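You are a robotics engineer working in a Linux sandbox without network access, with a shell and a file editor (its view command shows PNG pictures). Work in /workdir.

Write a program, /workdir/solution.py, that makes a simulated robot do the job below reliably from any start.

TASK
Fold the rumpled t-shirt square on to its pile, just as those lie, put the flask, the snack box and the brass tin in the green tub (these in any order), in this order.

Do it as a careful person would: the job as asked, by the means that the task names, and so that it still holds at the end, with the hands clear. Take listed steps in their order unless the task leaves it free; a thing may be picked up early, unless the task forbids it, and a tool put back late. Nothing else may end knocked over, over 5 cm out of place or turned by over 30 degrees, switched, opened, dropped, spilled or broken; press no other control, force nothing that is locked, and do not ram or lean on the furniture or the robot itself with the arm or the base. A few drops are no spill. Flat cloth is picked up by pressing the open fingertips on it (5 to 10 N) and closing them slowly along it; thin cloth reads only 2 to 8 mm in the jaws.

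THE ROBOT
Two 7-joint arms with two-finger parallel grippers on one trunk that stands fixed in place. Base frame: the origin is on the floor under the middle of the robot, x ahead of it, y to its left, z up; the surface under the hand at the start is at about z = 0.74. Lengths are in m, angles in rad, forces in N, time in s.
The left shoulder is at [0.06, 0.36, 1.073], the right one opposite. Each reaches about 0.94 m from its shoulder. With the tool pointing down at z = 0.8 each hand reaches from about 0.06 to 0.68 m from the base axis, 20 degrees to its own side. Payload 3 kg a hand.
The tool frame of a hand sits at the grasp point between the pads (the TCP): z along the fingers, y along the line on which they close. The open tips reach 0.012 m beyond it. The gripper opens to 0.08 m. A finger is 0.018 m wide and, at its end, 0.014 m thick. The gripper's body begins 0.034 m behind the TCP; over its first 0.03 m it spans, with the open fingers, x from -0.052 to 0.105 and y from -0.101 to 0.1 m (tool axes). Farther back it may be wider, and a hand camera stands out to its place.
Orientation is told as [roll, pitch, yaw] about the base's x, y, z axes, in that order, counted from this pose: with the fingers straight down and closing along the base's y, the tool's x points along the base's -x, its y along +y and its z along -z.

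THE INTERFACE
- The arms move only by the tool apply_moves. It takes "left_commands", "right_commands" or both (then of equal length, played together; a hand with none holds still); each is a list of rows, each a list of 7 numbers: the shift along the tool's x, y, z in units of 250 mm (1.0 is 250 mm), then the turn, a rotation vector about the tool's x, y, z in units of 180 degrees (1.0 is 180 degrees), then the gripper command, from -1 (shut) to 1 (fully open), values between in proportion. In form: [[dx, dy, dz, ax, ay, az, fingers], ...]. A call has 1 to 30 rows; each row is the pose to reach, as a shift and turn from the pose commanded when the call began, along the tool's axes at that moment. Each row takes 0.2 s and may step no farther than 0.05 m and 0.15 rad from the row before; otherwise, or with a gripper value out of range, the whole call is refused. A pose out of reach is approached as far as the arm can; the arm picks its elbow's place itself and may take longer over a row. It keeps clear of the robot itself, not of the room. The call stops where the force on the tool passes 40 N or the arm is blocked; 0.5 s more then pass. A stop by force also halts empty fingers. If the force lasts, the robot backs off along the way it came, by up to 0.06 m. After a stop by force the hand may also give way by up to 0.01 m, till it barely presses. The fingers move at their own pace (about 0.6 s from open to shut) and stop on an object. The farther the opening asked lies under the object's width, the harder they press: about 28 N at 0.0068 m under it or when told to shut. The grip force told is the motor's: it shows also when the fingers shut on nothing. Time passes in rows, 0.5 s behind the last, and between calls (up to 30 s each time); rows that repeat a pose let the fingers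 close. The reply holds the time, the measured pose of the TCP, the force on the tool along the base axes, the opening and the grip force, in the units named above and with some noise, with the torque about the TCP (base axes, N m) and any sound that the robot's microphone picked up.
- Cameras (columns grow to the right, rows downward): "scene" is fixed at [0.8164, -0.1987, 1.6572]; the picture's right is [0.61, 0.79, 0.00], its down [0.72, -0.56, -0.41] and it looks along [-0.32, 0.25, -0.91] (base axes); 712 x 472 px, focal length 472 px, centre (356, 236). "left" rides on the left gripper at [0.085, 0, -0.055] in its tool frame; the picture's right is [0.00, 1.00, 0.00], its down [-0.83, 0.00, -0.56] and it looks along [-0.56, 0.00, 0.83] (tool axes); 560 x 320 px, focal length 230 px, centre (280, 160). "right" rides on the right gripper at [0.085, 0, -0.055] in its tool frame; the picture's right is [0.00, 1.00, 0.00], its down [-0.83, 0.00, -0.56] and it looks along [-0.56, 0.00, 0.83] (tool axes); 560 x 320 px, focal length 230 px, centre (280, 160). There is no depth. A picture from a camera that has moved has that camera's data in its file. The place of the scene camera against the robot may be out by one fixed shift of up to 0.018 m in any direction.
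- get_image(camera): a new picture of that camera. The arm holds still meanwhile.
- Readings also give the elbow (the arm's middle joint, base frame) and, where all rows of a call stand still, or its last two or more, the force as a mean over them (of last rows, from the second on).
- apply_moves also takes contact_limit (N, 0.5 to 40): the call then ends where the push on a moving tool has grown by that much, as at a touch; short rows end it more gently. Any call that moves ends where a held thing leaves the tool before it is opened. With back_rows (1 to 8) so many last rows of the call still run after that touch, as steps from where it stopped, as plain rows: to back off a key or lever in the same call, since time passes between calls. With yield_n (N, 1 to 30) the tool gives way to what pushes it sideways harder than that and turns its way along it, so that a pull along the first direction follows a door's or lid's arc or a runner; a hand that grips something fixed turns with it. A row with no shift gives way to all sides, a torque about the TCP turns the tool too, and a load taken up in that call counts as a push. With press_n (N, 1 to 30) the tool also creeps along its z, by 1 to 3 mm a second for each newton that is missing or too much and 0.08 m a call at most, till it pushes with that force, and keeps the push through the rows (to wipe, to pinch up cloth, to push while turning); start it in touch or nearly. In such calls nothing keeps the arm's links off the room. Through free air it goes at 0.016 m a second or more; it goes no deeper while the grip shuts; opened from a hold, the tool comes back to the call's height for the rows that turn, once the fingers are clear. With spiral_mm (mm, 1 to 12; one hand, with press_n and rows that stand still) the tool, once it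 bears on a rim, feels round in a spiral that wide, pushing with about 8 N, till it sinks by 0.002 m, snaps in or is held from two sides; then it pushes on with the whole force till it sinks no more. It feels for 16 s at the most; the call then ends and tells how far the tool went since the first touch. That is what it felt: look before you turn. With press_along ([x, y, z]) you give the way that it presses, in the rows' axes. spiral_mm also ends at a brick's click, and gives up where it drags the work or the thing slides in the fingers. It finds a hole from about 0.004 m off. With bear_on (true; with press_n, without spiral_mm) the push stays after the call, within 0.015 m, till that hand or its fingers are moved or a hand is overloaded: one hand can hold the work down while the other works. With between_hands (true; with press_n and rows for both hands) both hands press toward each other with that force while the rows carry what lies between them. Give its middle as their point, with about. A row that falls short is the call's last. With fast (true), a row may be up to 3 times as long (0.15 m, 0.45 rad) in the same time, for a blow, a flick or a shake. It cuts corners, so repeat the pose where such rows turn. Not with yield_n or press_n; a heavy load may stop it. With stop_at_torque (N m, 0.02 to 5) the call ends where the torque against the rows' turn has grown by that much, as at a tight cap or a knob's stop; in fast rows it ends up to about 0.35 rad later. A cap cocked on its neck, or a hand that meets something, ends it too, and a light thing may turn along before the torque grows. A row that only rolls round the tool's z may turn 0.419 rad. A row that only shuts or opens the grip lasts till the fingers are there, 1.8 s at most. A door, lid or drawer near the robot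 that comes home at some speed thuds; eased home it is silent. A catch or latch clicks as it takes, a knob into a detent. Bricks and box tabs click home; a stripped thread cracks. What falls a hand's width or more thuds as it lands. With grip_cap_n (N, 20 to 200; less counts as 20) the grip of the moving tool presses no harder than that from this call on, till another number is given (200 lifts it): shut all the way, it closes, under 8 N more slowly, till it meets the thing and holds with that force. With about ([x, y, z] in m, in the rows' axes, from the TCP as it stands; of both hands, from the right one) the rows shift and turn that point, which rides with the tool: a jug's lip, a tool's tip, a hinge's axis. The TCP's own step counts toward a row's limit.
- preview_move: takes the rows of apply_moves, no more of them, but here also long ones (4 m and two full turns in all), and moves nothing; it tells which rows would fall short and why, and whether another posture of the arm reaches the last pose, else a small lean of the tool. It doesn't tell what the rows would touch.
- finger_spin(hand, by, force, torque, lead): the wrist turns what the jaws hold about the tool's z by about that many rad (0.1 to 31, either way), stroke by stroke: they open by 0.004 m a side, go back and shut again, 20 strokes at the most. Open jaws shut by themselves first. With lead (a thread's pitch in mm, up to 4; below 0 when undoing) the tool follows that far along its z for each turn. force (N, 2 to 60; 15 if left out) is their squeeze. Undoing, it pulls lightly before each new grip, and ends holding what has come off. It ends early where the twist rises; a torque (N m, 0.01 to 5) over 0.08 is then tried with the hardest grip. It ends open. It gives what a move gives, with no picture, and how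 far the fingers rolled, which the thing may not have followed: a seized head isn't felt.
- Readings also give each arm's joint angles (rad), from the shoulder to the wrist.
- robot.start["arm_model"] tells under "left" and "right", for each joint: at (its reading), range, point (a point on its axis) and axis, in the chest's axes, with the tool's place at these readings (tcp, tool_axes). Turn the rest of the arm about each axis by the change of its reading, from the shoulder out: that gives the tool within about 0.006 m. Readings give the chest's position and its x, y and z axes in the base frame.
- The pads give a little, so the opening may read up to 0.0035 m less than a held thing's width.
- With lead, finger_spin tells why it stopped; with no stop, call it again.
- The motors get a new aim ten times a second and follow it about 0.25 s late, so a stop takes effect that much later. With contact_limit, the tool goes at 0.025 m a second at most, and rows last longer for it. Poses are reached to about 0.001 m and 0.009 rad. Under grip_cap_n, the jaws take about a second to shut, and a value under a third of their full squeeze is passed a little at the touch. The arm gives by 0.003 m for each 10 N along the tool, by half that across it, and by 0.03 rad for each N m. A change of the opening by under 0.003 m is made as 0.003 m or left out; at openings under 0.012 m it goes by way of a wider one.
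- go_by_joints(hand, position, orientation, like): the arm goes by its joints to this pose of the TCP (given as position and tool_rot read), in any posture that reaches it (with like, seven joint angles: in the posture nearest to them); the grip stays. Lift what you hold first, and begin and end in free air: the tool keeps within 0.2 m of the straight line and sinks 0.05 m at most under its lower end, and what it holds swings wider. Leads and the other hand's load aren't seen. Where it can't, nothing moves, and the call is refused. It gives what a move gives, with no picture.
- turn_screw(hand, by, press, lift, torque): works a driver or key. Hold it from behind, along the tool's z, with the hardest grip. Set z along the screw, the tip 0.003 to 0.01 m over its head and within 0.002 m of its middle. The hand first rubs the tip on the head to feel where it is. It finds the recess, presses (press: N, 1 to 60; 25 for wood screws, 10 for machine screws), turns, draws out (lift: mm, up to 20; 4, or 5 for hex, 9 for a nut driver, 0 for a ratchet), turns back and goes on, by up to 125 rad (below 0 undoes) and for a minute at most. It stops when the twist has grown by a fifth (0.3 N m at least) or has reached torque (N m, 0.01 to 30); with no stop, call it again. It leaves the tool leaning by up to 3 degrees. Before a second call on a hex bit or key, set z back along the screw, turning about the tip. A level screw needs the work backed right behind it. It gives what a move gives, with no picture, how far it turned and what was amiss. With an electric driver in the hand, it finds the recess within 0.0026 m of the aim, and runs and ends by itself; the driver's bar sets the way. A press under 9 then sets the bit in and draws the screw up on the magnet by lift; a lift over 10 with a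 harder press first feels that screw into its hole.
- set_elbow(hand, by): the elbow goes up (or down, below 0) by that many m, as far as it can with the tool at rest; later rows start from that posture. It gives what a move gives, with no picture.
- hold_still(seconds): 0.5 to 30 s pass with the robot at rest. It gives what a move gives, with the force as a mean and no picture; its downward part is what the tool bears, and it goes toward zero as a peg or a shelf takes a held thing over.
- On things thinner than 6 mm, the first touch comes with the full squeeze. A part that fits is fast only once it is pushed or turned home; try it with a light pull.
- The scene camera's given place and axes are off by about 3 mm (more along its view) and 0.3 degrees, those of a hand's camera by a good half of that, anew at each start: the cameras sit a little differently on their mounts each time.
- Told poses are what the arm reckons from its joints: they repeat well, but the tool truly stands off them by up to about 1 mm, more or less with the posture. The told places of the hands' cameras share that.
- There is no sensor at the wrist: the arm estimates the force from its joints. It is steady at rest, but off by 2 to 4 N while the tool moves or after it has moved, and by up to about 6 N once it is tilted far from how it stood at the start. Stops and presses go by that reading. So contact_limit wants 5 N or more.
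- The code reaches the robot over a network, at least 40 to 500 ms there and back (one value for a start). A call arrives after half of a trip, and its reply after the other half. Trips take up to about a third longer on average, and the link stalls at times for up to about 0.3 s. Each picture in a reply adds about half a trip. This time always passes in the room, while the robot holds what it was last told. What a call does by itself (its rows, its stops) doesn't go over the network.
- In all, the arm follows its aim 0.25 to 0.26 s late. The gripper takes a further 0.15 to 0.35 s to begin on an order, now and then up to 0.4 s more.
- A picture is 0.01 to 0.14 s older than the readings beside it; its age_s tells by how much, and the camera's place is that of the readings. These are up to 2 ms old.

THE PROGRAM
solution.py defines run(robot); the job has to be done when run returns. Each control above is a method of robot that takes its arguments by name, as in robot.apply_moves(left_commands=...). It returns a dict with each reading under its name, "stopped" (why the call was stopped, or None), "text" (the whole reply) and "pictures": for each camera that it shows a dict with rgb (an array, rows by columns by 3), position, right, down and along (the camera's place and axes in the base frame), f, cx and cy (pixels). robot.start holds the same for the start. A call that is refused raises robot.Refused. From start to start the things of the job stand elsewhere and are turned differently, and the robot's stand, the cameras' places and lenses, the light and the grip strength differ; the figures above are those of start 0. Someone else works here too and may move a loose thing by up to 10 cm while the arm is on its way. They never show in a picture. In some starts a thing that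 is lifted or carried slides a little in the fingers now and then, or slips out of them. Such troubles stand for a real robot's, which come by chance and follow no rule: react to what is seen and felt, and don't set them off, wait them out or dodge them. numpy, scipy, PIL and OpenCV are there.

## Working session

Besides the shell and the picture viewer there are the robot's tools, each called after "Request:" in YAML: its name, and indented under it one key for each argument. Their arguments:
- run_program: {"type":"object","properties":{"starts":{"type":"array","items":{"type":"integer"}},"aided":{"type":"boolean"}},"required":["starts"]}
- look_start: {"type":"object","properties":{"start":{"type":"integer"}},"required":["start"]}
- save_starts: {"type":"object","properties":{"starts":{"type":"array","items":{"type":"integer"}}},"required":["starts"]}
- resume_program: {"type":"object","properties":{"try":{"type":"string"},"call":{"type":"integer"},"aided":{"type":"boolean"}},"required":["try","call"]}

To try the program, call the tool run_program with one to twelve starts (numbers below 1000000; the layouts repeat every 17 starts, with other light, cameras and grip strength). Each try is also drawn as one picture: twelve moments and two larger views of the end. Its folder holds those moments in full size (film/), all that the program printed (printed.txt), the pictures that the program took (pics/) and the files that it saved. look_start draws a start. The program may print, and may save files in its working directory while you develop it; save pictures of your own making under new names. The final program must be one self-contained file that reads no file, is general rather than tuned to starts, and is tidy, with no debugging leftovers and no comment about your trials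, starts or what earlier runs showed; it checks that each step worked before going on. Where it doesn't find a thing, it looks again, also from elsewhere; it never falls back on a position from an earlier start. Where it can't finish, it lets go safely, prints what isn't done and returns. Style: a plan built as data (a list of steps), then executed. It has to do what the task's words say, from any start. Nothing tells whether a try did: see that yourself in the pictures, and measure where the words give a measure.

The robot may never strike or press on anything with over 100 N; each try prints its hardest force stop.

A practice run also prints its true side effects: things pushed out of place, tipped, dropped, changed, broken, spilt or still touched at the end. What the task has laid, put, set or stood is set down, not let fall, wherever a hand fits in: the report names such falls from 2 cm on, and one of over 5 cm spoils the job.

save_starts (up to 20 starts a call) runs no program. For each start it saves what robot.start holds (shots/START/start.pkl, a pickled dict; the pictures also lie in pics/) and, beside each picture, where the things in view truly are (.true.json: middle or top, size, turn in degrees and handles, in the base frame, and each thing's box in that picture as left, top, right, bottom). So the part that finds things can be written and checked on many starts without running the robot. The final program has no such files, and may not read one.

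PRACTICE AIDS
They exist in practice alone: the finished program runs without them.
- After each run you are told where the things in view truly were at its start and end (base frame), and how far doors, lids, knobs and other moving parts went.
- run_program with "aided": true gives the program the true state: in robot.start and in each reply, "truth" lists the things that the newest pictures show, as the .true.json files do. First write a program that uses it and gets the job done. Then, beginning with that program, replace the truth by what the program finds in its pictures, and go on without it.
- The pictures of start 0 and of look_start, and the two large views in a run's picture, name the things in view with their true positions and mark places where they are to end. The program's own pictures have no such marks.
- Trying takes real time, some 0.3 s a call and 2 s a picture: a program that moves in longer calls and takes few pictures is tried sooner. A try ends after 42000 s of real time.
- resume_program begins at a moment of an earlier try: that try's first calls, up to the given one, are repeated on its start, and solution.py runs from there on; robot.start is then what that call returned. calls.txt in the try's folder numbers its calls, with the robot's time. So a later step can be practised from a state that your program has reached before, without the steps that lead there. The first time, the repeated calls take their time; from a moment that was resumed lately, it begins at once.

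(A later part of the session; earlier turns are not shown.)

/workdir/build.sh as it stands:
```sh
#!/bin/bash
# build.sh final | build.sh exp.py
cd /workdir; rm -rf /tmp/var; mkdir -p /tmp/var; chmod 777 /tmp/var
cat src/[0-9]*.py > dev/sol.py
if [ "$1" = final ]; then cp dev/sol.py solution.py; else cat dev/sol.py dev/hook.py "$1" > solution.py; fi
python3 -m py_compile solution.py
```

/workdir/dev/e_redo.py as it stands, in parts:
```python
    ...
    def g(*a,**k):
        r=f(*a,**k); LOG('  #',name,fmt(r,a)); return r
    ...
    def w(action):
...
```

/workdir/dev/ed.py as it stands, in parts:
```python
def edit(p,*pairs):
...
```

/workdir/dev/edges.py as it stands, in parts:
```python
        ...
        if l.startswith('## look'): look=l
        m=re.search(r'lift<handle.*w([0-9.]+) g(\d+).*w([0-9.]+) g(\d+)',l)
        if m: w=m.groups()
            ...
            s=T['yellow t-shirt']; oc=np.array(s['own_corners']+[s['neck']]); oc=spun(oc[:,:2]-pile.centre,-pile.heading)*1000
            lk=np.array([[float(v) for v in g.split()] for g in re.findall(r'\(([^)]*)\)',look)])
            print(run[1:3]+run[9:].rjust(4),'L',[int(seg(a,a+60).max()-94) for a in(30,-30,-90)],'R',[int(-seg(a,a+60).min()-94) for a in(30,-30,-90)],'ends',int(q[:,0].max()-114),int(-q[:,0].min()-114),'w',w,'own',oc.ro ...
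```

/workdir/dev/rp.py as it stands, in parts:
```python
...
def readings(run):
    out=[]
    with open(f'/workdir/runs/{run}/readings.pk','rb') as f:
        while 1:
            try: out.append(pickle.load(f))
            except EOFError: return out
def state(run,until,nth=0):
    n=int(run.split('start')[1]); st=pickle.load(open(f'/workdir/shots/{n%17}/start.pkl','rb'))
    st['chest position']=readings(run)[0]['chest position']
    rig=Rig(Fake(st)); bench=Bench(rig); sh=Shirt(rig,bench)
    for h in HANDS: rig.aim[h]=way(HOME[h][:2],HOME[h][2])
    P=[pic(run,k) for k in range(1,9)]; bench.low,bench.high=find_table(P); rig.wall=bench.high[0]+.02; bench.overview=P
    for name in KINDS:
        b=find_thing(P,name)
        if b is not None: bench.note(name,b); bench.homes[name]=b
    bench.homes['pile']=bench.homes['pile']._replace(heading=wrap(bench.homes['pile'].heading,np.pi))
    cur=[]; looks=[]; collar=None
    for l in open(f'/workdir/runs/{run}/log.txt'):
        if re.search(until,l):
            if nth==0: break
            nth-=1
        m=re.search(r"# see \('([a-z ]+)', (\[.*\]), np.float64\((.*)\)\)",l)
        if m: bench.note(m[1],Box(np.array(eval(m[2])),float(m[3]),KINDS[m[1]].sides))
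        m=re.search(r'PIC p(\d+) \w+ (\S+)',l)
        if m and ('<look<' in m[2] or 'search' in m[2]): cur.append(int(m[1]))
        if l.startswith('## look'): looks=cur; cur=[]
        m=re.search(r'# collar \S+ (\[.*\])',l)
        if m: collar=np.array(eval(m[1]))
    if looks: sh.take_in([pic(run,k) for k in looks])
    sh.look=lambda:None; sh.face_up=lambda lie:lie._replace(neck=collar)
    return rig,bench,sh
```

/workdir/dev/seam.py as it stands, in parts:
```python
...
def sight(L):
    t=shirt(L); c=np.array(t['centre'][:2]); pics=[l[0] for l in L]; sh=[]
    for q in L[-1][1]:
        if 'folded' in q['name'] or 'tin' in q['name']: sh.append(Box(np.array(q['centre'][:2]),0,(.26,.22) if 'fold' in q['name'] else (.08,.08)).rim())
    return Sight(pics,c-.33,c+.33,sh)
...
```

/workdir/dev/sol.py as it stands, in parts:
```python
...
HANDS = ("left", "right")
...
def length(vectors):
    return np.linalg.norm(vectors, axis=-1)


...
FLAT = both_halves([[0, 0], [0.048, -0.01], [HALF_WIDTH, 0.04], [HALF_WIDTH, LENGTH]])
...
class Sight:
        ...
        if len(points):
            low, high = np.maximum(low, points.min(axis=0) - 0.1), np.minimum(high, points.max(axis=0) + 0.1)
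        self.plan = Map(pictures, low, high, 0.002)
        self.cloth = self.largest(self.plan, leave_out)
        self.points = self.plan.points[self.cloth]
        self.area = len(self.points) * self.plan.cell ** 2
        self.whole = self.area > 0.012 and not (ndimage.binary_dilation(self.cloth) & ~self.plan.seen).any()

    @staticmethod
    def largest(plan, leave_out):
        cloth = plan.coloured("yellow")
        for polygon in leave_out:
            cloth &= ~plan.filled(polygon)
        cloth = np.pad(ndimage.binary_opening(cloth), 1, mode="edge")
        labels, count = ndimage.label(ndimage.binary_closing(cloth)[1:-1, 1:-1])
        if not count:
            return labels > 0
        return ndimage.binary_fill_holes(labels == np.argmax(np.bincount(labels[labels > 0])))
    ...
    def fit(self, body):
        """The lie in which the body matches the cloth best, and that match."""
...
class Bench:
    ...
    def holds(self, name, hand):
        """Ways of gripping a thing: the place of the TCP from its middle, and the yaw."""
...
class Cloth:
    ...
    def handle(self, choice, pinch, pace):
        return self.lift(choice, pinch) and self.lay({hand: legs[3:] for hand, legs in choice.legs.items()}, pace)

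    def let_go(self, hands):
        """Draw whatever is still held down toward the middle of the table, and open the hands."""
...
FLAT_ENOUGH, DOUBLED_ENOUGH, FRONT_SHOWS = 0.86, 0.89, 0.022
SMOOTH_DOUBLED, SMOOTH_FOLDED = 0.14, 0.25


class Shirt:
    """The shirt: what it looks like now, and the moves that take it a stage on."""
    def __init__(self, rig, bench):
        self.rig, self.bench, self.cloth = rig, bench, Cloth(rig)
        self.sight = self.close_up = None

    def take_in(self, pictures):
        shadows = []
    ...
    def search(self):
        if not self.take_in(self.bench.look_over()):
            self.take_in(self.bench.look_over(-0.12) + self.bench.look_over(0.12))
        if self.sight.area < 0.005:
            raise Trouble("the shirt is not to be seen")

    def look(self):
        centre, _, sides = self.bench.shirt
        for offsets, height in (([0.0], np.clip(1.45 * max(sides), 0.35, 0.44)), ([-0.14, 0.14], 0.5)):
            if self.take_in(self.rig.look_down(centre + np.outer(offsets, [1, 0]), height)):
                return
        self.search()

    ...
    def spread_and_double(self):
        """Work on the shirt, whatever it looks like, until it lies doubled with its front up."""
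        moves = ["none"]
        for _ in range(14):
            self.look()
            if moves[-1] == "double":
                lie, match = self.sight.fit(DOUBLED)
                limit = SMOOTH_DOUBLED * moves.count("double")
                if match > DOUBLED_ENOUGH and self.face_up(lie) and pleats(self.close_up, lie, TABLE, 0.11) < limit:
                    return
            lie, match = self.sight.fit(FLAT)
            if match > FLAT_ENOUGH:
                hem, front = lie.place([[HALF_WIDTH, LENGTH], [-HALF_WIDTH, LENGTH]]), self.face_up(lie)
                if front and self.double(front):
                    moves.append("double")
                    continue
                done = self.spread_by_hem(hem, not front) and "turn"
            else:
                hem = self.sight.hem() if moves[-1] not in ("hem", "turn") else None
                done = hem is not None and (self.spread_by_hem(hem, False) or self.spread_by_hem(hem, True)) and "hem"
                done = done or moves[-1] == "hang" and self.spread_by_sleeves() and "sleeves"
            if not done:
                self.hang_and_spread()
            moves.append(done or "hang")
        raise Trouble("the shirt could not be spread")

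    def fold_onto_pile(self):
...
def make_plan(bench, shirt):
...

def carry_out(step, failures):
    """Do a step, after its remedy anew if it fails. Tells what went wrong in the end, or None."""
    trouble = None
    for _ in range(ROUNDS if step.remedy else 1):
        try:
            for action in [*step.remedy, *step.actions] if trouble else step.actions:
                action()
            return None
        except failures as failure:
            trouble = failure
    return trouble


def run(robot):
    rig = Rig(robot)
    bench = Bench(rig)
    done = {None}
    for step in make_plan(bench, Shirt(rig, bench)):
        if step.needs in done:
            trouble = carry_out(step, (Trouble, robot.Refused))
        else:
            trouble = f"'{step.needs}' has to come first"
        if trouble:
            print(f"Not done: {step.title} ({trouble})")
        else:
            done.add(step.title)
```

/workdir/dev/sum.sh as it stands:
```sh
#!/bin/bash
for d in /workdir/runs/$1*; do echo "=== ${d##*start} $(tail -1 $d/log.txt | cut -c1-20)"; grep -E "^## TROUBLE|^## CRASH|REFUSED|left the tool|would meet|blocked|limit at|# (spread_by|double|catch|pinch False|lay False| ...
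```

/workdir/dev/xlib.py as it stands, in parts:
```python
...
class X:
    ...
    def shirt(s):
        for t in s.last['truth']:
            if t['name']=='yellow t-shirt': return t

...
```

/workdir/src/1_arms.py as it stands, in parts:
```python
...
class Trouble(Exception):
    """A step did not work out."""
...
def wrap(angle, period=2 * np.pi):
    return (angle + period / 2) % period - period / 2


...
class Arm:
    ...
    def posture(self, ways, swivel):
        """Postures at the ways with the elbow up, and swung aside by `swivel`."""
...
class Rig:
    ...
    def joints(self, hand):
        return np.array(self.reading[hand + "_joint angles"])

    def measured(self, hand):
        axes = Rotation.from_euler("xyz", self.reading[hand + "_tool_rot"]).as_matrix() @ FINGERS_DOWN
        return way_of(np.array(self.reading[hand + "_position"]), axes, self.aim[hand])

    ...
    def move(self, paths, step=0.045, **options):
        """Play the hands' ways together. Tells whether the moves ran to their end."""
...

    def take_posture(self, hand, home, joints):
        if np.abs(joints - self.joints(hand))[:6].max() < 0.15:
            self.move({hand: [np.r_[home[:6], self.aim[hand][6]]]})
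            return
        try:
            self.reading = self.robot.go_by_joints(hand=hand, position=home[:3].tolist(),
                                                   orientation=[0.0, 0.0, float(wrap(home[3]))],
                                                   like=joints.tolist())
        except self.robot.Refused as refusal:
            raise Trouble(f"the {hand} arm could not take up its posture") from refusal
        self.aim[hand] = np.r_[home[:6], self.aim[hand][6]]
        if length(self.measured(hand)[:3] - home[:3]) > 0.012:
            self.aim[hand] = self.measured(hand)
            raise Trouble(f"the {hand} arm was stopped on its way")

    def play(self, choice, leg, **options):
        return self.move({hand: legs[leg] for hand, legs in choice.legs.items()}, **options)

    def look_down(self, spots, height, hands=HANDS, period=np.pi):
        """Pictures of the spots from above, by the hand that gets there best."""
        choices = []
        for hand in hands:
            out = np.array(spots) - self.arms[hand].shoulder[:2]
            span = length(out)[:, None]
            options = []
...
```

```bash
cd /workdir; cat > dev/hemw.py <<'E'
from rp import *
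for run in sys.argv[1:]:
    L=open(f'/workdir/runs/{run}/log.txt').read().split('\n'); prev=None; pend=None; moves=[]; fit=None
    for i,l in enumerate(L):
        if l.startswith('## look'):
            try: lk=np.array([[float(v) for v in g.split()] for g in re.findall(r'\(([^)]*)\)',l)])
            except: continue
            if pend:
                print(run[1:3]+run[9:].rjust(4),'by',pend[3].ljust(7),'flat %.3f'%pend[1],'head %5.2f'%pend[2],'hem %3d'%(1000*length(pend[0][0,:2]-pend[0][1,:2])),'z',((pend[0][:2,2]-.74)*1000).round().astype(int),'w',pend[4],'-> hem %3d'%(1000*length(lk[0,:2]-lk[1,:2])),((lk[:2,0]-lk[4,0])*1000).round().astype(int),((lk[:2,1]-lk[4,1])*1000).round().astype(int),'top',l.split()[-1], re.search(r'float64\((0\.\d+)\), .area',L[i+1]+L[i+2])[1] if 'fit' in L[i+1] else ''); pend=None
            prev=lk
        m=re.search(r"# fit \('FLAT', .*?float64\((.*?)\), np.float64\((.*?)\)",l)
        if m: fit=float(m[2]),float(m[1])
        m=re.search(r'lift<handle.*w([0-9.]+) g(\d+).*w([0-9.]+) g(\d+)',l)
        if m: w=m[1],m[3]
        m=re.search(r'# (spread_by_hem|spread_by_sleeves|catch) (\w+)',l)
        if m and (m[2]=='True' or m[1]=='catch'): moves.append(m[1].replace('spread_by_',''))
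        if '# double True' in l: pend=(prev,*fit,moves[-1] if moves else '',w)
E
cd dev; python3 hemw.py $(cd ../runs; ls -d 023_* 024_* 026_* 027_*) 2>&1 | tr -d "'" 
```

```text
23 124 by         flat 0.983 head  0.02 hem 310 z [2 2] w (4.0, 3.5) -> hem 318 [ 166 -152] [33 12] top 0.77 0.947
24 136 by hem     flat 0.962 head -0.03 hem 320 z [2 2] w (4.8, 2.0) -> hem 262 [ 160 -102] [ 7 22] top 0.774 0.909
24 137 by hem     flat 0.971 head -0.01 hem 311 z [6 1] w (4.2, 3.1) -> hem 299 [ 173 -126] [30 17] top 0.767 0.938
24 138 by hem     flat 0.976 head -0.04 hem 310 z [2 3] w (3.8, 2.6) -> hem 310 [ 144 -166] [32 13] top 0.77 0.95
24 140 by hem     flat 0.975 head -0.01 hem 289 z [2 2] w (3.7, 2.7) -> hem 287 [ 164 -123] [24 17] top 0.767 0.948
24 142 by hem     flat 0.985 head  0.00 hem 304 z [ 2 12] w (4.2, 2.5) -> hem 304 [ 143 -159] [48  9] top 0.774 0.951
24 144 by hem     flat 0.978 head  0.01 hem 314 z [2 4] w (3.8, 2.2) -> hem 308 [ 158 -150] [17 24] top 0.772 0.92
24 148 by hem     flat 0.972 head  0.01 hem 281 z [ 2 11] w (3.0, 1.9) -> hem 314 [ 163 -149] [14 50] top 0.773 0.943
24 149 by hem     flat 0.980 head  0.03 hem 304 z [2 2] w (2.6, 3.3) -> hem 291 [ 150 -141] [20 44] top 0.765 0.959
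24 151 by hem     flat 0.979 head -0.00 hem 317 z [2 2] w (3.4, 3.4) -> hem 323 [ 172 -151] [11  6] top 0.786 0.941
24 152 by hem     flat 0.970 head  0.02 hem 292 z [2 2] w (3.7, 2.5) -> hem 283 [ 149 -132] [29 -8] top 0.772 0.93
26 154 by hem     flat 0.981 head  0.00 hem 320 z [2 3] w (2.0, 3.2) -> hem 325 [ 160 -165] [17 18] top 0.772 0.958
26 156 by hem     flat 0.983 head -0.01 hem 306 z [2 2] w (4.0, 3.0) -> hem 315 [ 148 -167] [10 13] top 0.769 0.958
26 157 by hem     flat 0.972 head -0.02 hem 305 z [2 2] w (2.6, 2.2) -> hem 249 [ 127 -121] [64 39] top 0.772 0.921
26 158 by hem     flat 0.974 head  0.01 hem 308 z [2 2] w (3.7, 3.1) -> hem 319 [ 149 -170] [ 9 13] top 0.771 0.938
26 159 by hem     flat 0.983 head -0.01 hem 308 z [2 2] w (2.9, 1.6) -> hem 297 [ 149 -148] [46 34] top 0.775 0.928
26 160 by hem     flat 0.976 head  0.02 hem 307 z [2 9] w (3.9, 3.1) -> hem 317 [ 150 -167] [10  5] top 0.786 0.943
26 161 by hem     flat 0.983 head  0.04 hem 290 z [2 2] w (2.4, 3.4) -> hem 314 [ 161 -153] [19 26] top 0.773 0.956
26 162 by hem     flat 0.969 head  0.01 hem 318 z [2 2] w (3.4, 3.1) -> hem 323 [ 160 -163] [14 12] top 0.767 0.945
26 163 by hem     flat 0.970 head  0.01 hem 300 z [ 2 10] w (4.0, 1.5) -> hem 253 [ 106 -147] [29 12] top 0.779 0.957
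26 164 by hem     flat 0.966 head -0.02 hem 314 z [2 4] w (4.3, 1.9) -> hem 284 [ 126 -152] [74 14] top 0.78 0.946
26 167 by hem     flat 0.968 head -0.02 hem 310 z [ 3 10] w (3.6, 3.6) -> hem 314 [ 163 -151] [16 11] top 0.773 0.959
26 169 by hem     flat 0.979 head -0.00 hem 307 z [2 2] w (2.6, 2.6) -> hem 311 [ 145 -166] [14 32] top 0.766 0.939
27 153 by hem     flat 0.974 head -0.01 hem 313 z [2 2] w (4.0, 2.7) -> hem 303 [ 166 -137] [23  8] top 0.775 0.958
27 155 by hem     flat 0.975 head  0.03 hem 315 z [2 2] w (3.8, 2.7) -> hem 319 [ 164 -155] [22  8] top 0.771 0.951
27 155 by hem     flat 0.936 head  3.11 hem 296 z [15 16] w (3.8, 3.8) -> hem 276 [ 154 -118] [-36  14] top 0.779 0.887
27 155 by hem     flat 0.909 head  0.00 hem 272 z [12  6] w (2.4, 2.2) -> hem 289 [ 128 -159] [60 26] top 0.772 0.976
27 165 by hem     flat 0.975 head  0.02 hem 272 z [2 1] w (2.0, 2.3) -> hem 205 [  90 -115] [51 54] top 0.77 0.947
27 165 by hem     flat 0.909 head -0.01 hem 226 z [2 6] w (2.0, 3.5) -> hem 248 [151 -97] [23 29] top 0.781 0.924
27 166 by hem     flat 0.981 head  0.01 hem 305 z [2 4] w (3.5, 3.0) -> hem 316 [ 153 -163] [21 19] top 0.77 0.956
27 166 by hem     flat 0.979 head  0.01 hem 304 z [2 2] w (3.2, 3.5) -> hem 307 [ 148 -158] [34  7] top 0.783 0.956
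27 168 by hem     flat 0.964 head -0.01 hem 290 z [2 2] w (3.3, 3.0) -> hem 281 [ 130 -150] [35 10] top 0.773 0.937
27 168 by hem     flat 0.971 head  0.01 hem 306 z [2 2] w (3.3, 1.8) -> hem 248 [ 104 -143] [39 14] top 0.777 0.937
27 170 by hem     flat 0.970 head -0.01 hem 302 z [2 2] w (3.6, 2.6) -> hem 289 [ 164 -125] [33 18] top 0.774 0.94
27 171 by hem     flat 0.968 head -0.01 hem 316 z [4 2] w (3.4, 2.2) -> hem 284 [ 159 -125] [24 25] top 0.775 0.933
27 174 by hem     flat 0.982 head  0.00 hem 315 z [2 2] w (3.9, 2.7) -> hem 289 [ 170 -119] [30 22] top 0.78 0.924
27 175 by hem     flat 0.962 head -0.00 hem 275 z [5 2] w (3.1, 4.3) -> hem 285 [ 142 -141] [50 11] top 0.767 0.945
27 179 by hem     flat 0.984 head  0.01 hem 307 z [2 8] w (4.2, 3.4) -> hem 318 [ 161 -157] [12 11] top 0.772 0.941
27 179 by hem     flat 0.891 head  3.10 hem 290 z [19  9] w (3.0, 3.0) -> hem 301 [ 155 -146] [13  6] top 0.775 0.972
27 181 by hem     flat 0.979 head  0.03 hem 310 z [2 2] w (4.2, 3.1) -> hem 322 [ 176 -146] [30 15] top 0.775 0.953
27 191 by hem     flat 0.982 head -0.01 hem 287 z [2 4] w (3.0, 2.3) -> hem 284 [ 158 -126] [28 40] top 0.767 0.925
```

```bash
cd /workdir; grep -E "^## (STEP|TROUBLE|look)|# (fit|spread|catch|double|pinch False|lay False|hem|pleats|cuffs)|left the tool" runs/027_start175/log.txt | sed -E 's/np.float64//g; s/\((-?[0-9.]+) (-?[0-9.]+) [0-9.]+\)/(\1 \2)/g' | cut -c1-130 | tail -75; python3 - <<'E'
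import sys; sys.path.insert(0,'/workdir/dev')
from rp import *
R=readings('027_start165')
for r in R:
    if 1410<r['time']<1413: print(r['time'],r['left_joint angles'],r['left_tool_rot'],r['left_elbow'],r['right_joint angles'],r['right_tool_rot'],r['right_elbow'])
E
```

```text
## STEP put_pile_back
## STEP spread_and_double
## look down=False (0.500 0.125) (0.543 0.182) (0.494 0.159) (0.430 0.161) (0.518 0.113) 0.815
  # fit ('FLAT', [0.258, 0.086], (0.39), (0.197), 'area 0.023')
  # hem None
  # hem None
  # cuffs [[0.508, 0.094], [0.375, 0.227]]
  # catch False
## look down=False (0.580 -0.215) (0.541 -0.278) (0.575 -0.313) (0.665 -0.268) (0.432 -0.229) 0.795
  # fit ('FLAT', [0.418, -0.107], (-0.79), (0.337), 'area 0.040')
  # hem None
  # hem None
  # cuffs [[0.415, -0.204], [0.651, -0.289]]
  # spread_by_sleeves False
  # hem None
  # cuffs [[0.415, -0.204], [0.651, -0.289]]
  # catch True
## look down=False (0.601 0.120) (0.416 0.166) (0.404 -0.069) (0.587 -0.137) (0.374 -0.210) 0.789
  # fit ('FLAT', [0.434, 0.2], (-1.35), (0.634), 'area 0.082')
  # hem None
  # hem None
  # cuffs [[0.41, -0.22], [0.405, 0.2], [0.571, -0.158]]
  # spread_by_sleeves False
  # hem None
  # cuffs [[0.41, -0.22], [0.405, 0.2], [0.571, -0.158]]
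  # catch True
## look down=False (0.416 0.143) (0.574 0.096) (0.474 -0.174) (0.591 -0.079) (0.393 -0.188) 0.802
  # fit ('FLAT', [0.551, 0.113], (-2.18), (0.506), 'area 0.061')
  # hem None
  # hem None
  # cuffs [[0.389, -0.184], [0.591, 0.085], [0.38, 0.148]]
  # spread_by_sleeves True
## look down=False (0.525 0.180) (0.471 0.161) (0.517 -0.137) (0.546 0.015) (0.401 -0.164) 0.797
  # fit ('FLAT', [0.561, 0.167], (-2.24), (0.437), 'area 0.052')
  # hem None
  # hem None
  # cuffs [[0.417, -0.19], [0.557, 0.17]]
  # catch True
## look down=False (0.422 0.131) (0.464 0.083) (0.411 -0.073) (0.597 -0.082) (0.409 -0.210) 0.781
  # fit ('FLAT', [0.505, -0.213], (2.16), (0.59), 'area 0.070')
  # hem None
  # hem None
  # cuffs [[0.387, 0.198], [0.354, -0.243]]
  # spread_by_sleeves False
  # hem None
  # cuffs [[0.387, 0.198], [0.354, -0.243]]
  # catch True
## look down=False (0.444 0.140) (0.428 0.196) (0.520 0.397) (0.407 0.330) (0.454 0.353) 1.046
  # fit ('FLAT', [0.382, 0.489], (-1.18), (0.393), 'area 0.047')
  # hem [[0.466, 0.1], [0.547, 0.389]]
  # spread_by_hem True
## look down=False (0.632 -0.043) (0.606 0.013) (0.722 0.037) (0.600 0.094) (0.624 0.078) 1.166
  # fit ('FLAT', [0.422, 0.181], (-0.47), (0.399), 'area 0.047')
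  # hem None
  # cuffs [[0.555, -0.033], [0.579, 0.256], [0.744, 0.076]]
## look down=False (0.547 0.173) (0.485 0.193) (0.504 0.344) (0.394 0.305) (0.372 0.293) 0.813
  # fit ('FLAT', [0.34, 0.099], (0.79), (0.305), 'area 0.036')
  # hem None
  # hem None
  # cuffs [[0.55, 0.12], [0.342, 0.224]]
  # spread_by_sleeves False
  # hem None
  # cuffs [[0.55, 0.12], [0.342, 0.224]]
  # catch True
## TROUBLE time limit
## STEP take_off_pile
## STEP put_pile_back
## STEP put_tub_back
## TROUBLE the shirt lies where the tub stood
## STEP snack box
655 t=1499.4/18396 carry<bring 30 |r 0.331 0.219 0.860 F-2 1 1.5 w35.0 g0 !! ['stopped in row 4 (right hand): the held thing left 
## STEP brass tin
## TROUBLE the brass tin is not to be seen
## STEP flask
## STEP go_home
1410.5 [-1.58, 0.553, 1.676, 2.426, -0.719, 0.92, -2.538] [-0.002, 0.001, -3.138] [0.14, 0.5189, 1.346] [-1.363, -0.246, 2.101, 2.22, 0.291, 0.817, 0.55] [0.0, -0.002, 0.0] [0.1049, -0.2311, 1.369]
1412.9 [-1.85, 0.702, 1.993, 2.433, -0.702, 1.15, -2.553] [0.0, 0.0, -3.138] [0.0832, 0.552, 1.3361] [-1.906, 0.639, 2.03, 2.443, -0.637, 1.108, 0.534] [0.004, 0.0, 0.002] [0.078, -0.5348, 1.3479]
```

```bash
cd /workdir; cat > /tmp/ed1.py <<'E'
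import sys; sys.path.insert(0,'/workdir/dev')
from ed import edit
import re
s=open('/workdir/src/1_arms.py').read()
a=s.index('    def take_posture'); b=s.index('    def play(')
s=s[:a]+'''    def take_posture(self, hand, home, joints):
        """Bring the hand home in a posture. One that the robot refuses is approached in stages."""
        home = np.r_[home[:6], self.aim[hand][6]]
        if np.abs(joints - self.joints(hand))[:6].max() < 0.15:
            self.move({hand: [home]})
        elif not self.go_by_joints(hand, home, joints):
            self.move({hand: [home]})
            for share in (0.5, 1.0):
                self.go_by_joints(hand, home, share * joints + (1 - share) * self.joints(hand))
        if length(self.measured(hand)[:3] - home[:3]) > 0.012:
            self.aim[hand] = self.measured(hand)
            raise Trouble(f"the {hand} arm was stopped on its way")

    def go_by_joints(self, hand, home, joints):
        try:
            self.reading = self.robot.go_by_joints(
                hand=hand, position=home[:3].tolist(), orientation=[0.0, 0.0, float(wrap(home[3]))],
                like=joints.tolist())
        except self.robot.Refused:
            return False
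        self.aim[hand] = home.copy()
        return True

'''+s[b:]
open('/workdir/src/1_arms.py','w').write(s)
E
python3 /tmp/ed1.py; cat dev/ed.py; awk 'length>100' src/*.py | wc -l;  awk 'length>110{print FILENAME": "FNR": "length}' src/*.py; which black ruff flake8 pycodestyle pyflakes; python3 -c "import pyflakes" 
```

```text
def edit(p,*pairs):
    p='/workdir/src/'+p if '/' not in p else p
    s=open(p).read()
    for a,b in pairs:
        if isinstance(a,tuple):
            i=s.index(a[0]); j=s.index(a[1],i) if a[1] else len(s); s=s[:i]+b+s[j:]
        else:
            assert a in s,a; s=s.replace(a,b)
    open(p,'w').write(s)
110
src/1_arms.py: 336: 113
src/1_arms.py: 374: 111
src/1_arms.py: 382: 112
src/2_sight.py: 107: 113
src/3_shirt.py: 81: 116
src/3_shirt.py: 122: 114
src/3_shirt.py: 131: 115
src/3_shirt.py: 146: 111
src/3_shirt.py: 153: 118
src/3_shirt.py: 156: 111
src/3_shirt.py: 157: 119
src/3_shirt.py: 187: 118
src/3_shirt.py: 217: 113
src/4_things.py: 102: 114
src/4_things.py: 196: 111
src/4_things.py: 203: 115
src/4_things.py: 216: 119
src/4_things.py: 285: 115
src/4_things.py: 331: 119
src/4_things.py: 354: 119
src/5_cloth.py: 34: 121
src/5_cloth.py: 56: 115
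src/5_cloth.py: 57: 116
src/5_cloth.py: 60: 117
src/5_cloth.py: 64: 114
src/5_cloth.py: 66: 119
src/5_cloth.py: 80: 112
src/5_cloth.py: 105: 112
src/5_cloth.py: 128: 116
src/5_cloth.py: 137: 114
src/5_cloth.py: 169: 121
src/5_cloth.py: 275: 114
src/5_cloth.py: 296: 114
src/5_cloth.py: 318: 123
src/5_cloth.py: 333: 116
src/5_cloth.py: 344: 118
src/5_cloth.py: 369: 123
src/5_cloth.py: 371: 124
src/5_cloth.py: 376: 117
src/5_cloth.py: 377: 123
src/5_cloth.py: 414: 114
src/5_cloth.py: 415: 114which: no black in (/usr/local/sbin:/usr/local/bin:/usr/sbin:/usr/bin:/sbin:/bin)
which: no ruff in (/usr/local/sbin:/usr/local/bin:/usr/sbin:/usr/bin:/sbin:/bin)
which: no flake8 in (/usr/local/sbin:/usr/local/bin:/usr/sbin:/usr/bin:/sbin:/bin)
which: no pycodestyle in (/usr/local/sbin:/usr/local/bin:/usr/sbin:/usr/bin:/sbin:/bin)
which: no pyflakes in (/usr/local/sbin:/usr/local/bin:/usr/sbin:/usr/bin:/sbin:/bin)
Traceback (most recent call last):
  File "<string>", line 1, in <module>
    import pyflakes
ModuleNotFoundError: No module named 'pyflakes'
```

```bash
cd /workdir; cat > /tmp/ed2.py <<'E'
import sys; sys.path.insert(0,'/workdir/dev')
from ed import edit
edit('5_cloth.py',
 ("SMOOTH_DOUBLED, SMOOTH_FOLDED = 0.14, 0.25\n","SMOOTH_DOUBLED, SMOOTH_FOLDED = 0.14, 0.25\nMOST_MOVES = 17\n"),
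 ("        self.sight = self.close_up = None\n","        self.sight = self.close_up = None\n        self.moves_left = MOST_MOVES\n"),
 ("""        for _ in range(14):
            self.look()
""","""        while True:
            self.look()
"""),
 ("""            lie, match = self.sight.fit(FLAT)
            if match > FLAT_ENOUGH:
""","""            if not self.moves_left:
                raise Trouble("the shirt could not be spread")
            self.moves_left -= 1
            lie, match = self.sight.fit(FLAT)
            if match > FLAT_ENOUGH:
"""),
 ("""            moves.append(done or "hang")
        raise Trouble("the shirt could not be spread")
""","""            moves.append(done or "hang")
"""),
 ("""    @staticmethod
    def catching(""","""    def give_up(self):
        \"\"\"Put down whatever a shut hand still holds.\"\"\"
        shut = [hand for hand in HANDS if self.rig.aim[hand][6] == 0]
        if shut:
            self.let_go(shut)

    @staticmethod
    def catching("""))
edit('6_plan.py',
 ("def carry_out(step, failures):","def carry_out(step, failures, give_up):"),
 ("            trouble = failure\n","            trouble = failure\n            give_up()\n"),
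 ("""    done = {None}
    for step in make_plan(bench, Shirt(rig, bench)):
        if step.needs in done:
            trouble = carry_out(step, (Trouble, robot.Refused))
""","""    shirt = Shirt(rig, bench)
    done = {None}
    for step in make_plan(bench, shirt):
        if step.needs in done:
            trouble = carry_out(step, (Trouble, robot.Refused, ValueError), shirt.cloth.give_up)
"""))
E
python3 /tmp/ed2.py; ./build.sh final; cp dev/sol.py /tmp/before.py
cat > dev/wrapl.py <<'E'
"""break long lines inside brackets, with visual indent"""
import tokenize,io,sys,glob
W=100
def once(src,skip):
    lines=src.split('\n'); toks=list(tokenize.generate_tokens(io.StringIO(src).readline))
    for n,line in enumerate(lines,1):
        if len(line)<=W or line in skip: continue
        stack=[]; cands=[]; prev=None
        for k,t in enumerate(toks):
            if t.start[0]>n: break
            if t.start[0]==n and stack and prev.start[0]==n and t.type not in(tokenize.NL,tokenize.NEWLINE):
                kind=None
                if prev.string==',' and t.string not in')]}': kind=0
                elif t.string=='for': kind=-1
                elif t.string in('if','else'): kind=.3
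                elif t.string in('or','and'): kind=.5
                elif t.string in('+','-','&','|') and line[t.end[1]:t.end[1]+1]==' ': kind=1.2
                if kind is not None:
                    ind=stack[-1]; a=line[:t.start[1]].rstrip(); b=' '*ind+line[t.start[1]:]
                    cont=len(stack)
                    if len(a)<=W and len(b)<=W and line.strip()[:3]!='for'*0+'xxx':
                        cands.append((3*len(stack)+kind+ (W-len(a))/60,a,b,t.start[1]))
            if t.type==tokenize.OP and t.string in'([{':
                nx=toks[k+1]; stack.append(t.end[1] if nx.type!=tokenize.NL else toks[k+2].start[1])
            if t.type==tokenize.OP and t.string in')]}': stack.pop()
            prev=t
        if cands:
            _,a,b,c=min(cands); lines[n-1:n]=[a,b]; print(a+'\n'+b+'\n'); return '\n'.join(lines)
        skip.add(line)
    return None
for f in sorted(glob.glob('/workdir/src/*.py')):
    s=open(f).read(); skip=set()
    while (t:=once(s,skip)) is not None: s=t
    if len(sys.argv)>1: open(f,'w').write(s)
    for l in skip: print('#### LEFT',f[-12:],'\n'+l)
E
python3 dev/wrapl.py | cut -c1-130 | grep -v '^$'
```

```text
        axes = Rotation.from_euler("xyz",
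                                   self.reading[hand + "_tool_rot"]).as_matrix() @ FINGERS_DOWN
            commands = {hand + "_commands": self.commands(hand, ways)
                        for hand, ways in parts.items()}
                   self.aim[hand][3] + swing - self.swung[hand] * SIDE[hand],
                   opening=self.aim[hand][6])
            self.move({hand: [self.waiting(hand, part)
                              for part in np.linspace(self.swung[hand], swing, 4)[1:]]})
        return [(cost[k], options[index[k]].legs, joints[k], track[k].astype(np.float32))
                for k in order]
                            arm.balls(arm.posture(self.waiting(hand, swing)[None], 0))[0])
                           for swing in SWINGS]
        return Choice({hand: best[hand][1] for hand in options},
                      {hand: best[hand][2] for hand in HANDS}, least)
                ways = np.array([way(xy - shift, TABLE + height, yaw,
                                     shift / height - 0.43 * unit(yaw))
                                      abs(yaw - self.aim[hand][3]) / 4
                                      + 6 * length(aside).max() / height))
    strips = np.stack(np.meshgrid(np.linspace(-0.11, -0.04, 8), [-0.033, -0.018, 0.018, 0.033]),
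                      axis=-1)
                shades = ndimage.map_coordinates(warmth, [v, u], order=1,
                                                 mode="nearest").mean(axis=2)
                    matches.append((slant, len(matches),
                                    Box(cap - 0.02 * unit(heading), heading, (0.05, 0.05))))
            layer[where] = cv2.remap(values_of(picture).astype(np.float32), u, v,
                                     cv2.INTER_LINEAR)[where]
DOUBLED = both_halves([[0, 0], [0.048, -0.01], [0.1, 0.012], [HALF_WIDTH, 0.012],
                       [HALF_WIDTH, CREASE]])
            low, high = np.maximum(low, points.min(axis=0)
                                   - 0.1), np.minimum(high, points.max(axis=0) + 0.1)
        self.whole = self.area > 0.012 and not (ndimage.binary_dilation(self.cloth)
                                                & ~self.plan.seen).any()
        found = cv2.findContours(self.cloth.astype(np.uint8), cv2.RETR_EXTERNAL,
                                 cv2.CHAIN_APPROX_NONE)[0]
        cells = max(np.count_nonzero(wanted),
                    0.95 * cv2.contourArea(body.astype(np.float32)) / self.plan.cell ** 2)
        fits = [rated(np.r_[self.points.mean(axis=0), heading])
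                for heading in np.arange(16) * np.pi / 8]
        kernel = cv2.fillPoly(np.zeros((41, 41), np.uint8),
                              [np.int32(np.round(corners[:, ::-1] + 20))], 1)
        return room[np.argmin(length(room - target)
                              + strict * np.abs((room - target) @ unit(closing)))]
        return 2 * len(around) * (self.plan.cell / radius) ** 2, bearing(point
                                                                         - around.mean(axis=0))
        return apart([(angle, point, direction)
                      for point, angle, direction in corners if angle < bluntest], 0.05)
        shades = np.array([self.plan.sample(shade, outline + depth * inward)
                           for depth in np.arange(2, 24) / 1000])
        peaks = (seam > SEAM_CONTRAST / 2) & (seam == ndimage.maximum_filter1d(seam, 21,
                                                                               mode="wrap"))
            peaks &= Box(hem.mean(axis=0), bearing(hem[0] - hem[1]),
                         (2 * HALF_WIDTH, 0)).gap(outline) > 0.05
                      for k in np.flatnonzero(peaks)
                      if 1.1 < self.corner_at(outline[k], 0.09)[0] < 2.6], 0.07)
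        for first, last in itertools.permutations([np.argmin(length(outline - tip))
                                                   for tip, _ in self.tips(2.5)], 2):
            bulge = np.abs((outline[stretch] - outline[first]) @ unit(bearing(chord)
                                                                      + QUARTER)).max(initial=0)
    k = max(tips,
            key=lambda k: np.minimum(profile[max(0, k - 10):k + 11] - profile[k], 0.04).mean())
    return np.r_[xy[tip].mean(axis=0),
                 profile[k]], crowded * np.sign(aside[profile < profile[k] + 0.019].mean())
#### LEFT c/3_shirt.py 
        """The outline, the way into the cloth all along it, and how clearly a seam runs beside it."""
#### LEFT c/3_shirt.py 
    wide, narrow = (ndimage.gaussian_filter(shade * cloth, size) / (ndimage.gaussian_filter(1.0 * cloth, size) + 1e-6)
#### LEFT c/3_shirt.py 
        """Middles and directions of the edges that stick out and have a seam, the likeliest first."""
#### LEFT c/3_shirt.py 
            score = seam[stretch].sum() / max(1, len(stretch)) - 5 * abs(length(chord) - 1.96 * HALF_WIDTH) - 5 * bulge
    headings = start.heading + np.clip(np.linspace(-1, 1, 201)[:, None],
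                                       np.maximum(-bend, turn - bend[::-1]),
        shapes = dict(self.rig.obstacles,
                      **({"shirt": (self.shirt, TABLE + 0.075)} if self.shirt else {}))
            missing = [name
                       for name, box in found.items() if box is None] + ["table"] * (table is None)
        contrasts = [find_collar(picture, Lie(pile.centre + 0.1 * unit(heading), heading + np.pi),
                                 top)[0]
            self.note(name, box._replace(heading=heading + wrap(box.heading - heading, np.pi)),
                      floor)
        height = max(self.floors[name] - TABLE,
                     0) + KINDS[name].height + (0.28 if name in SMALL_THINGS else 0.36)
                    or self.spot(name,
                                 self.rig.look_down(last + np.outer([-0.14, 0, 0.14], [1, 0]), 0.5))
                *(Box(centre, heading, (0.28, 0.24))
                  for centre, heading in zip(centres[::3], headings[::3]))]
        return PILE_STAND._replace(centre=np.maximum(PILE_STAND.centre,
                                                     [self.low[0] + 0.1, -np.inf]))
        for heading in first + wrap(np.array([0, QUARTER]) - first,
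                                    np.pi) if name == "tub" else (first,):
            fits = ((centres > self.low + inset)
                    & (centres < self.high - inset - [0.05, 0])).all(axis=1)
        return [take[:1], take[1:], np.vstack([path, put[3] + [0, 0, 0.025, 0, 0, 0, 0]]), put[3:],
                put[2::-1]]
        line = np.linspace(box.centre, goal.centre,
                           3 + int(length(goal.centre - box.centre) / 0.04))
                                   hold[2] + 2.5 * abs(lean) + 0.3 * abs(turn)
                                   + min(misses, 3) * self.chance.random())
            rig.move({hand: [rig.changed(hand, opening=0.0)]}, grip_cap_n=20 if name == "snack box"
                     else 200)
        box = Box(rig.aim[hand][:2] + spun(box.centre - take[:2], turn), box.heading + turn,
                  box.sides)
            rig.move({hand: [rig.changed(hand, (0, 0, set_down - rig.aim[hand][2]))]},
                     contact_limit=6)
                _, relay = self.first_carry(name, self.free_spots(name, [], both_hands=True), TABLE,
                                            misses)
            if length(self.see(name).centre
                      - goal.centre) < tolerance and arrived and self.floors[name] != FALLEN:
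            return self.room_at(name, self.things[name].heading, self.things[name].centre[None],
                                areas)[0]
        waiting, troubles = [name for name in SMALL_THINGS
                             if room(name, kept_clear) < 0.01] + ["tub"], {}
                    self.bring(name, partial(self.free_spots, name, busy if name == "tub"
                                             else kept_clear))
            return [Box(tub.centre + spun(PLACES_IN_TUB[name], tub.heading), tub.heading + QUARTER,
                        KINDS[name].sides)]
            if length(goal.centre
                      - pile.centre) < tolerance and abs(wrap(goal.heading - pile.heading)) < 0.2:
            self.note("pile", end._replace(centre=end.centre + (rig.aim[hand] - legs[3][-1])[:2]),
                      self.floors["pile"])
            behind = pile.sides[side % 2] / 2 + np.r_[0.035, 0.035, np.full(count - 1, 0.01), 0.035,
                                                      0.035]
                    ways = tips_at(xy, heights, yaw + normals - normals[0], lean * unit(normals).T,
                                   WIDE_OPEN)
                                          (8 + 16 * loaded) * (0.25 - lean)
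                                          + 2 * camera_over_shirt))
#### LEFT /4_things.py 
        leans = (0, 0.25, 0.5) if name == "tub" else (0, 0.15, -0.15) if low_in_tub else (0, 0.25, -0.2, 0.5, 0.75)
#### LEFT /4_things.py 
        """As long a push toward the goal as a hand makes with ease, and where that leaves the pile."""
#### LEFT /4_things.py 
        """From right over a small thing, look once more and mend the legs. False if it has moved."""
        ways[..., 2] = np.maximum(ways[..., 2], TABLE + 0.012
                                  - (axes_of(ways)[..., 2, :] @ HAND_CORNERS.T).min(axis=-1))
                for ahead, up,
                part in ((0.02, 0.004, 0), (0.04, 0.03, 0), (0.04, 0.06, 0), (0, 0.19, 1))]
        height = np.r_[grip.pinch.height + 0.037,
                       lay.track[0][2] * np.minimum(1, lay.upright + 1.2 * share[1:, 0])]
        for skew, pitch, splay in itertools.product(skews, (0, 0.15, -0.15, 0.3, -0.3, -0.55),
                                                    (0, 0.15, 0.3, 0.45)):
                options.append(Option([down[:1], down[1:], up,
                                       *self.laying(hand, lay, grip.along, yaw + turn, splay)],
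            return self.rig.choose({"right": self.options("right", grips[0], middle, 0.0, lay,
                                                          skews)})
                choices.append(self.rig.choose({hand: self.options(hand, grip, middle, last - first,
                                                                   lay, skews)
                rig.move({hand: [rig.changed(hand, opening=pinch.opening + 0.008 * attempt)]
                          for hand in empty})
                lacks = {hand: 8 + 4 * attempt - abs(rig.force(hand)[2] - idle[hand])
                         for hand in empty}
                rig.move({hand: [rig.changed(hand, (0, 0, -0.00035 * lack))]
                          for hand, lack in lacks.items()})
        if not (rig.move({hand: ways for hand, (ways, _) in layings.items()}, step=pace)
                and self.holding(layings)):
        rig.move({hand: [rig.changed(hand, opening=away[0, 6])]
                  for hand, (_, away) in layings.items()})
        return self.lift(choice, pinch) and self.lay({hand: legs[3:]
                                                      for hand, legs in choice.legs.items()}, pace)
            rig.move({hand: [self.carried(hand, rig.aim[hand][:2] + shift, np.float64(0.09),
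                                          rig.aim[hand][3],
        steps += [(0, 0, 0.001), (0, 0.036, 0.003),
                  (0, 0.038, 0.017)] if crowded else [(0, 0, 0.016)]
                             CATCH_BEARING, tilt * unit(CATCH_BEARING), 0.042)
                         for back, aside, up in steps])
        choice = rig.choose({"left": [Option([views, self.catching(top - [0, 0, 0.44], tilt),
                                              *laying], 8 * (1.9 - tilt))
        for offsets, height in (([0.0], np.clip(1.45 * max(sides), 0.35, 0.44)),
                                ([-0.14, 0.14], 0.5)):
            self.bench.shirt = Box(np.mean([lay.track[1][:2], lay.track[-1][:2]], axis=0), 0.0,
                                   (0.3, 0.3))
        grips = [Grip(self.sight.foothold(tip, direction), direction + np.pi, direction,
                      CORNER_PINCH, -0.22)
            span = np.clip(length(self.rig.aim["left"][:3] - self.rig.aim["right"][:3]) - 0.01, 0.2,
                           0.5)
            self.cloth.lay({hand: self.cloth.laying(hand, lay, SIDE[hand] * span / 2,
                                                    self.rig.aim[hand][3], 0.15)
            grips = [Grip(xy, axis + np.pi * (1 - k), closing, CORNER_PINCH,
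                          sense * span * (0.5 - k))
        return self.spread_by(corners, [bearing(corners[0] - corners[1]) + QUARTER] * 2,
                              LENGTH - 0.01, turn_over)
        ends = [self.sight.foothold(lie.place([side * (HALF_WIDTH - 0.011), CREASE]), lie.heading,
                                    0.022, 6)
                (0.3, 0.25, 0), (0.32, 0.22, 0), (0.14, 0.06, 0.5), (0.08, 0.03, 0.8),
                (FLAT_PINCH.opening / 2, 0.015, 1))]
                if match > DOUBLED_ENOUGH and self.face_up(lie) and pleats(self.close_up, lie,
                                                                           TABLE, 0.11) < limit:
                hem, front = lie.place([[HALF_WIDTH, LENGTH],
                                        [-HALF_WIDTH, LENGTH]]), self.face_up(lie)
                done = hem is not None and (self.spread_by_hem(hem, False)
                                            or self.spread_by_hem(hem, True)) and "hem"
            ends = [self.sight.foothold(lie.place([side * (SIDE_FOLD - FOLD_ROLL), down]),
                                        lie.heading + QUARTER, 0.024, 6)
            grips = [Grip(xy, lie.heading + np.pi * k, lie.heading + QUARTER, DEEP_PINCH,
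                          (middle - xy) @ unit(lie.heading))
            track = [(*(pile.centre - (SIDE_FOLD + past) * unit(forward)), top - TABLE + height,
                      laid)
                         (-0.21, 0.35, 0), (-0.21, 0.34, 0), (free - 0.081, 0.075, -0.3),
                         (free - 0.041, 0.06, -0.3),
                         (0.03, free - 0.021, 0), (-0.005, free - 0.013, 0.3),
                         (0.045 - free, 0.05, 1), (-free, 0.022, 1))]
        outlines = [on_plane(picture, outline, FOLDED_TOP)
                    for outline in whole_blobs(picture, "yellow")]
        lay = Lay(QUARTER, np.pi, 0.9,
                  [(x + 0.08, 0.17, 0.42, 0), (x + 0.08, 0.17, 0.25, 0), (x, 0.17, 0.03, 1)])
        choice, _ = self.prepare([(0.0, [Grip(xy, QUARTER, QUARTER, pinch, -0.001)], lay)
                                  for xy in spots], SKEWS)
#### LEFT c/5_cloth.py 
        """Ways of the shut hand: tilted further where its reach needs that, and clear of the table."""
#### LEFT c/5_cloth.py 
        """The best choice of hands and postures for the grips. A single grip is the right hand's."""
#### LEFT c/5_cloth.py 
        """Lift the flat shirt by its middle line and lay it down doubled, the collar's half on top."""
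#### LEFT c/5_cloth.py 
        xy = (1 - share) * middle + share * lay.track[0][:2] + radius * unit(outward - (1 - share[:, 0]) * swing).T
#### LEFT c/5_cloth.py 
        tilt = -RELEASE_LEAN * rows[:, 3:] * unit(lay.forward) - splay * np.sign(along) * unit(lay.axis)
#### LEFT c/5_cloth.py 
                tilt = leaning * splay * unit(grip.inward + turns).T + (1 - leaning) * pitch * unit(yaw + turns).T
#### LEFT c/5_cloth.py 
        """Of candidates given as cost, grips and lay: the best one's choice and lay, or two Nones."""
```

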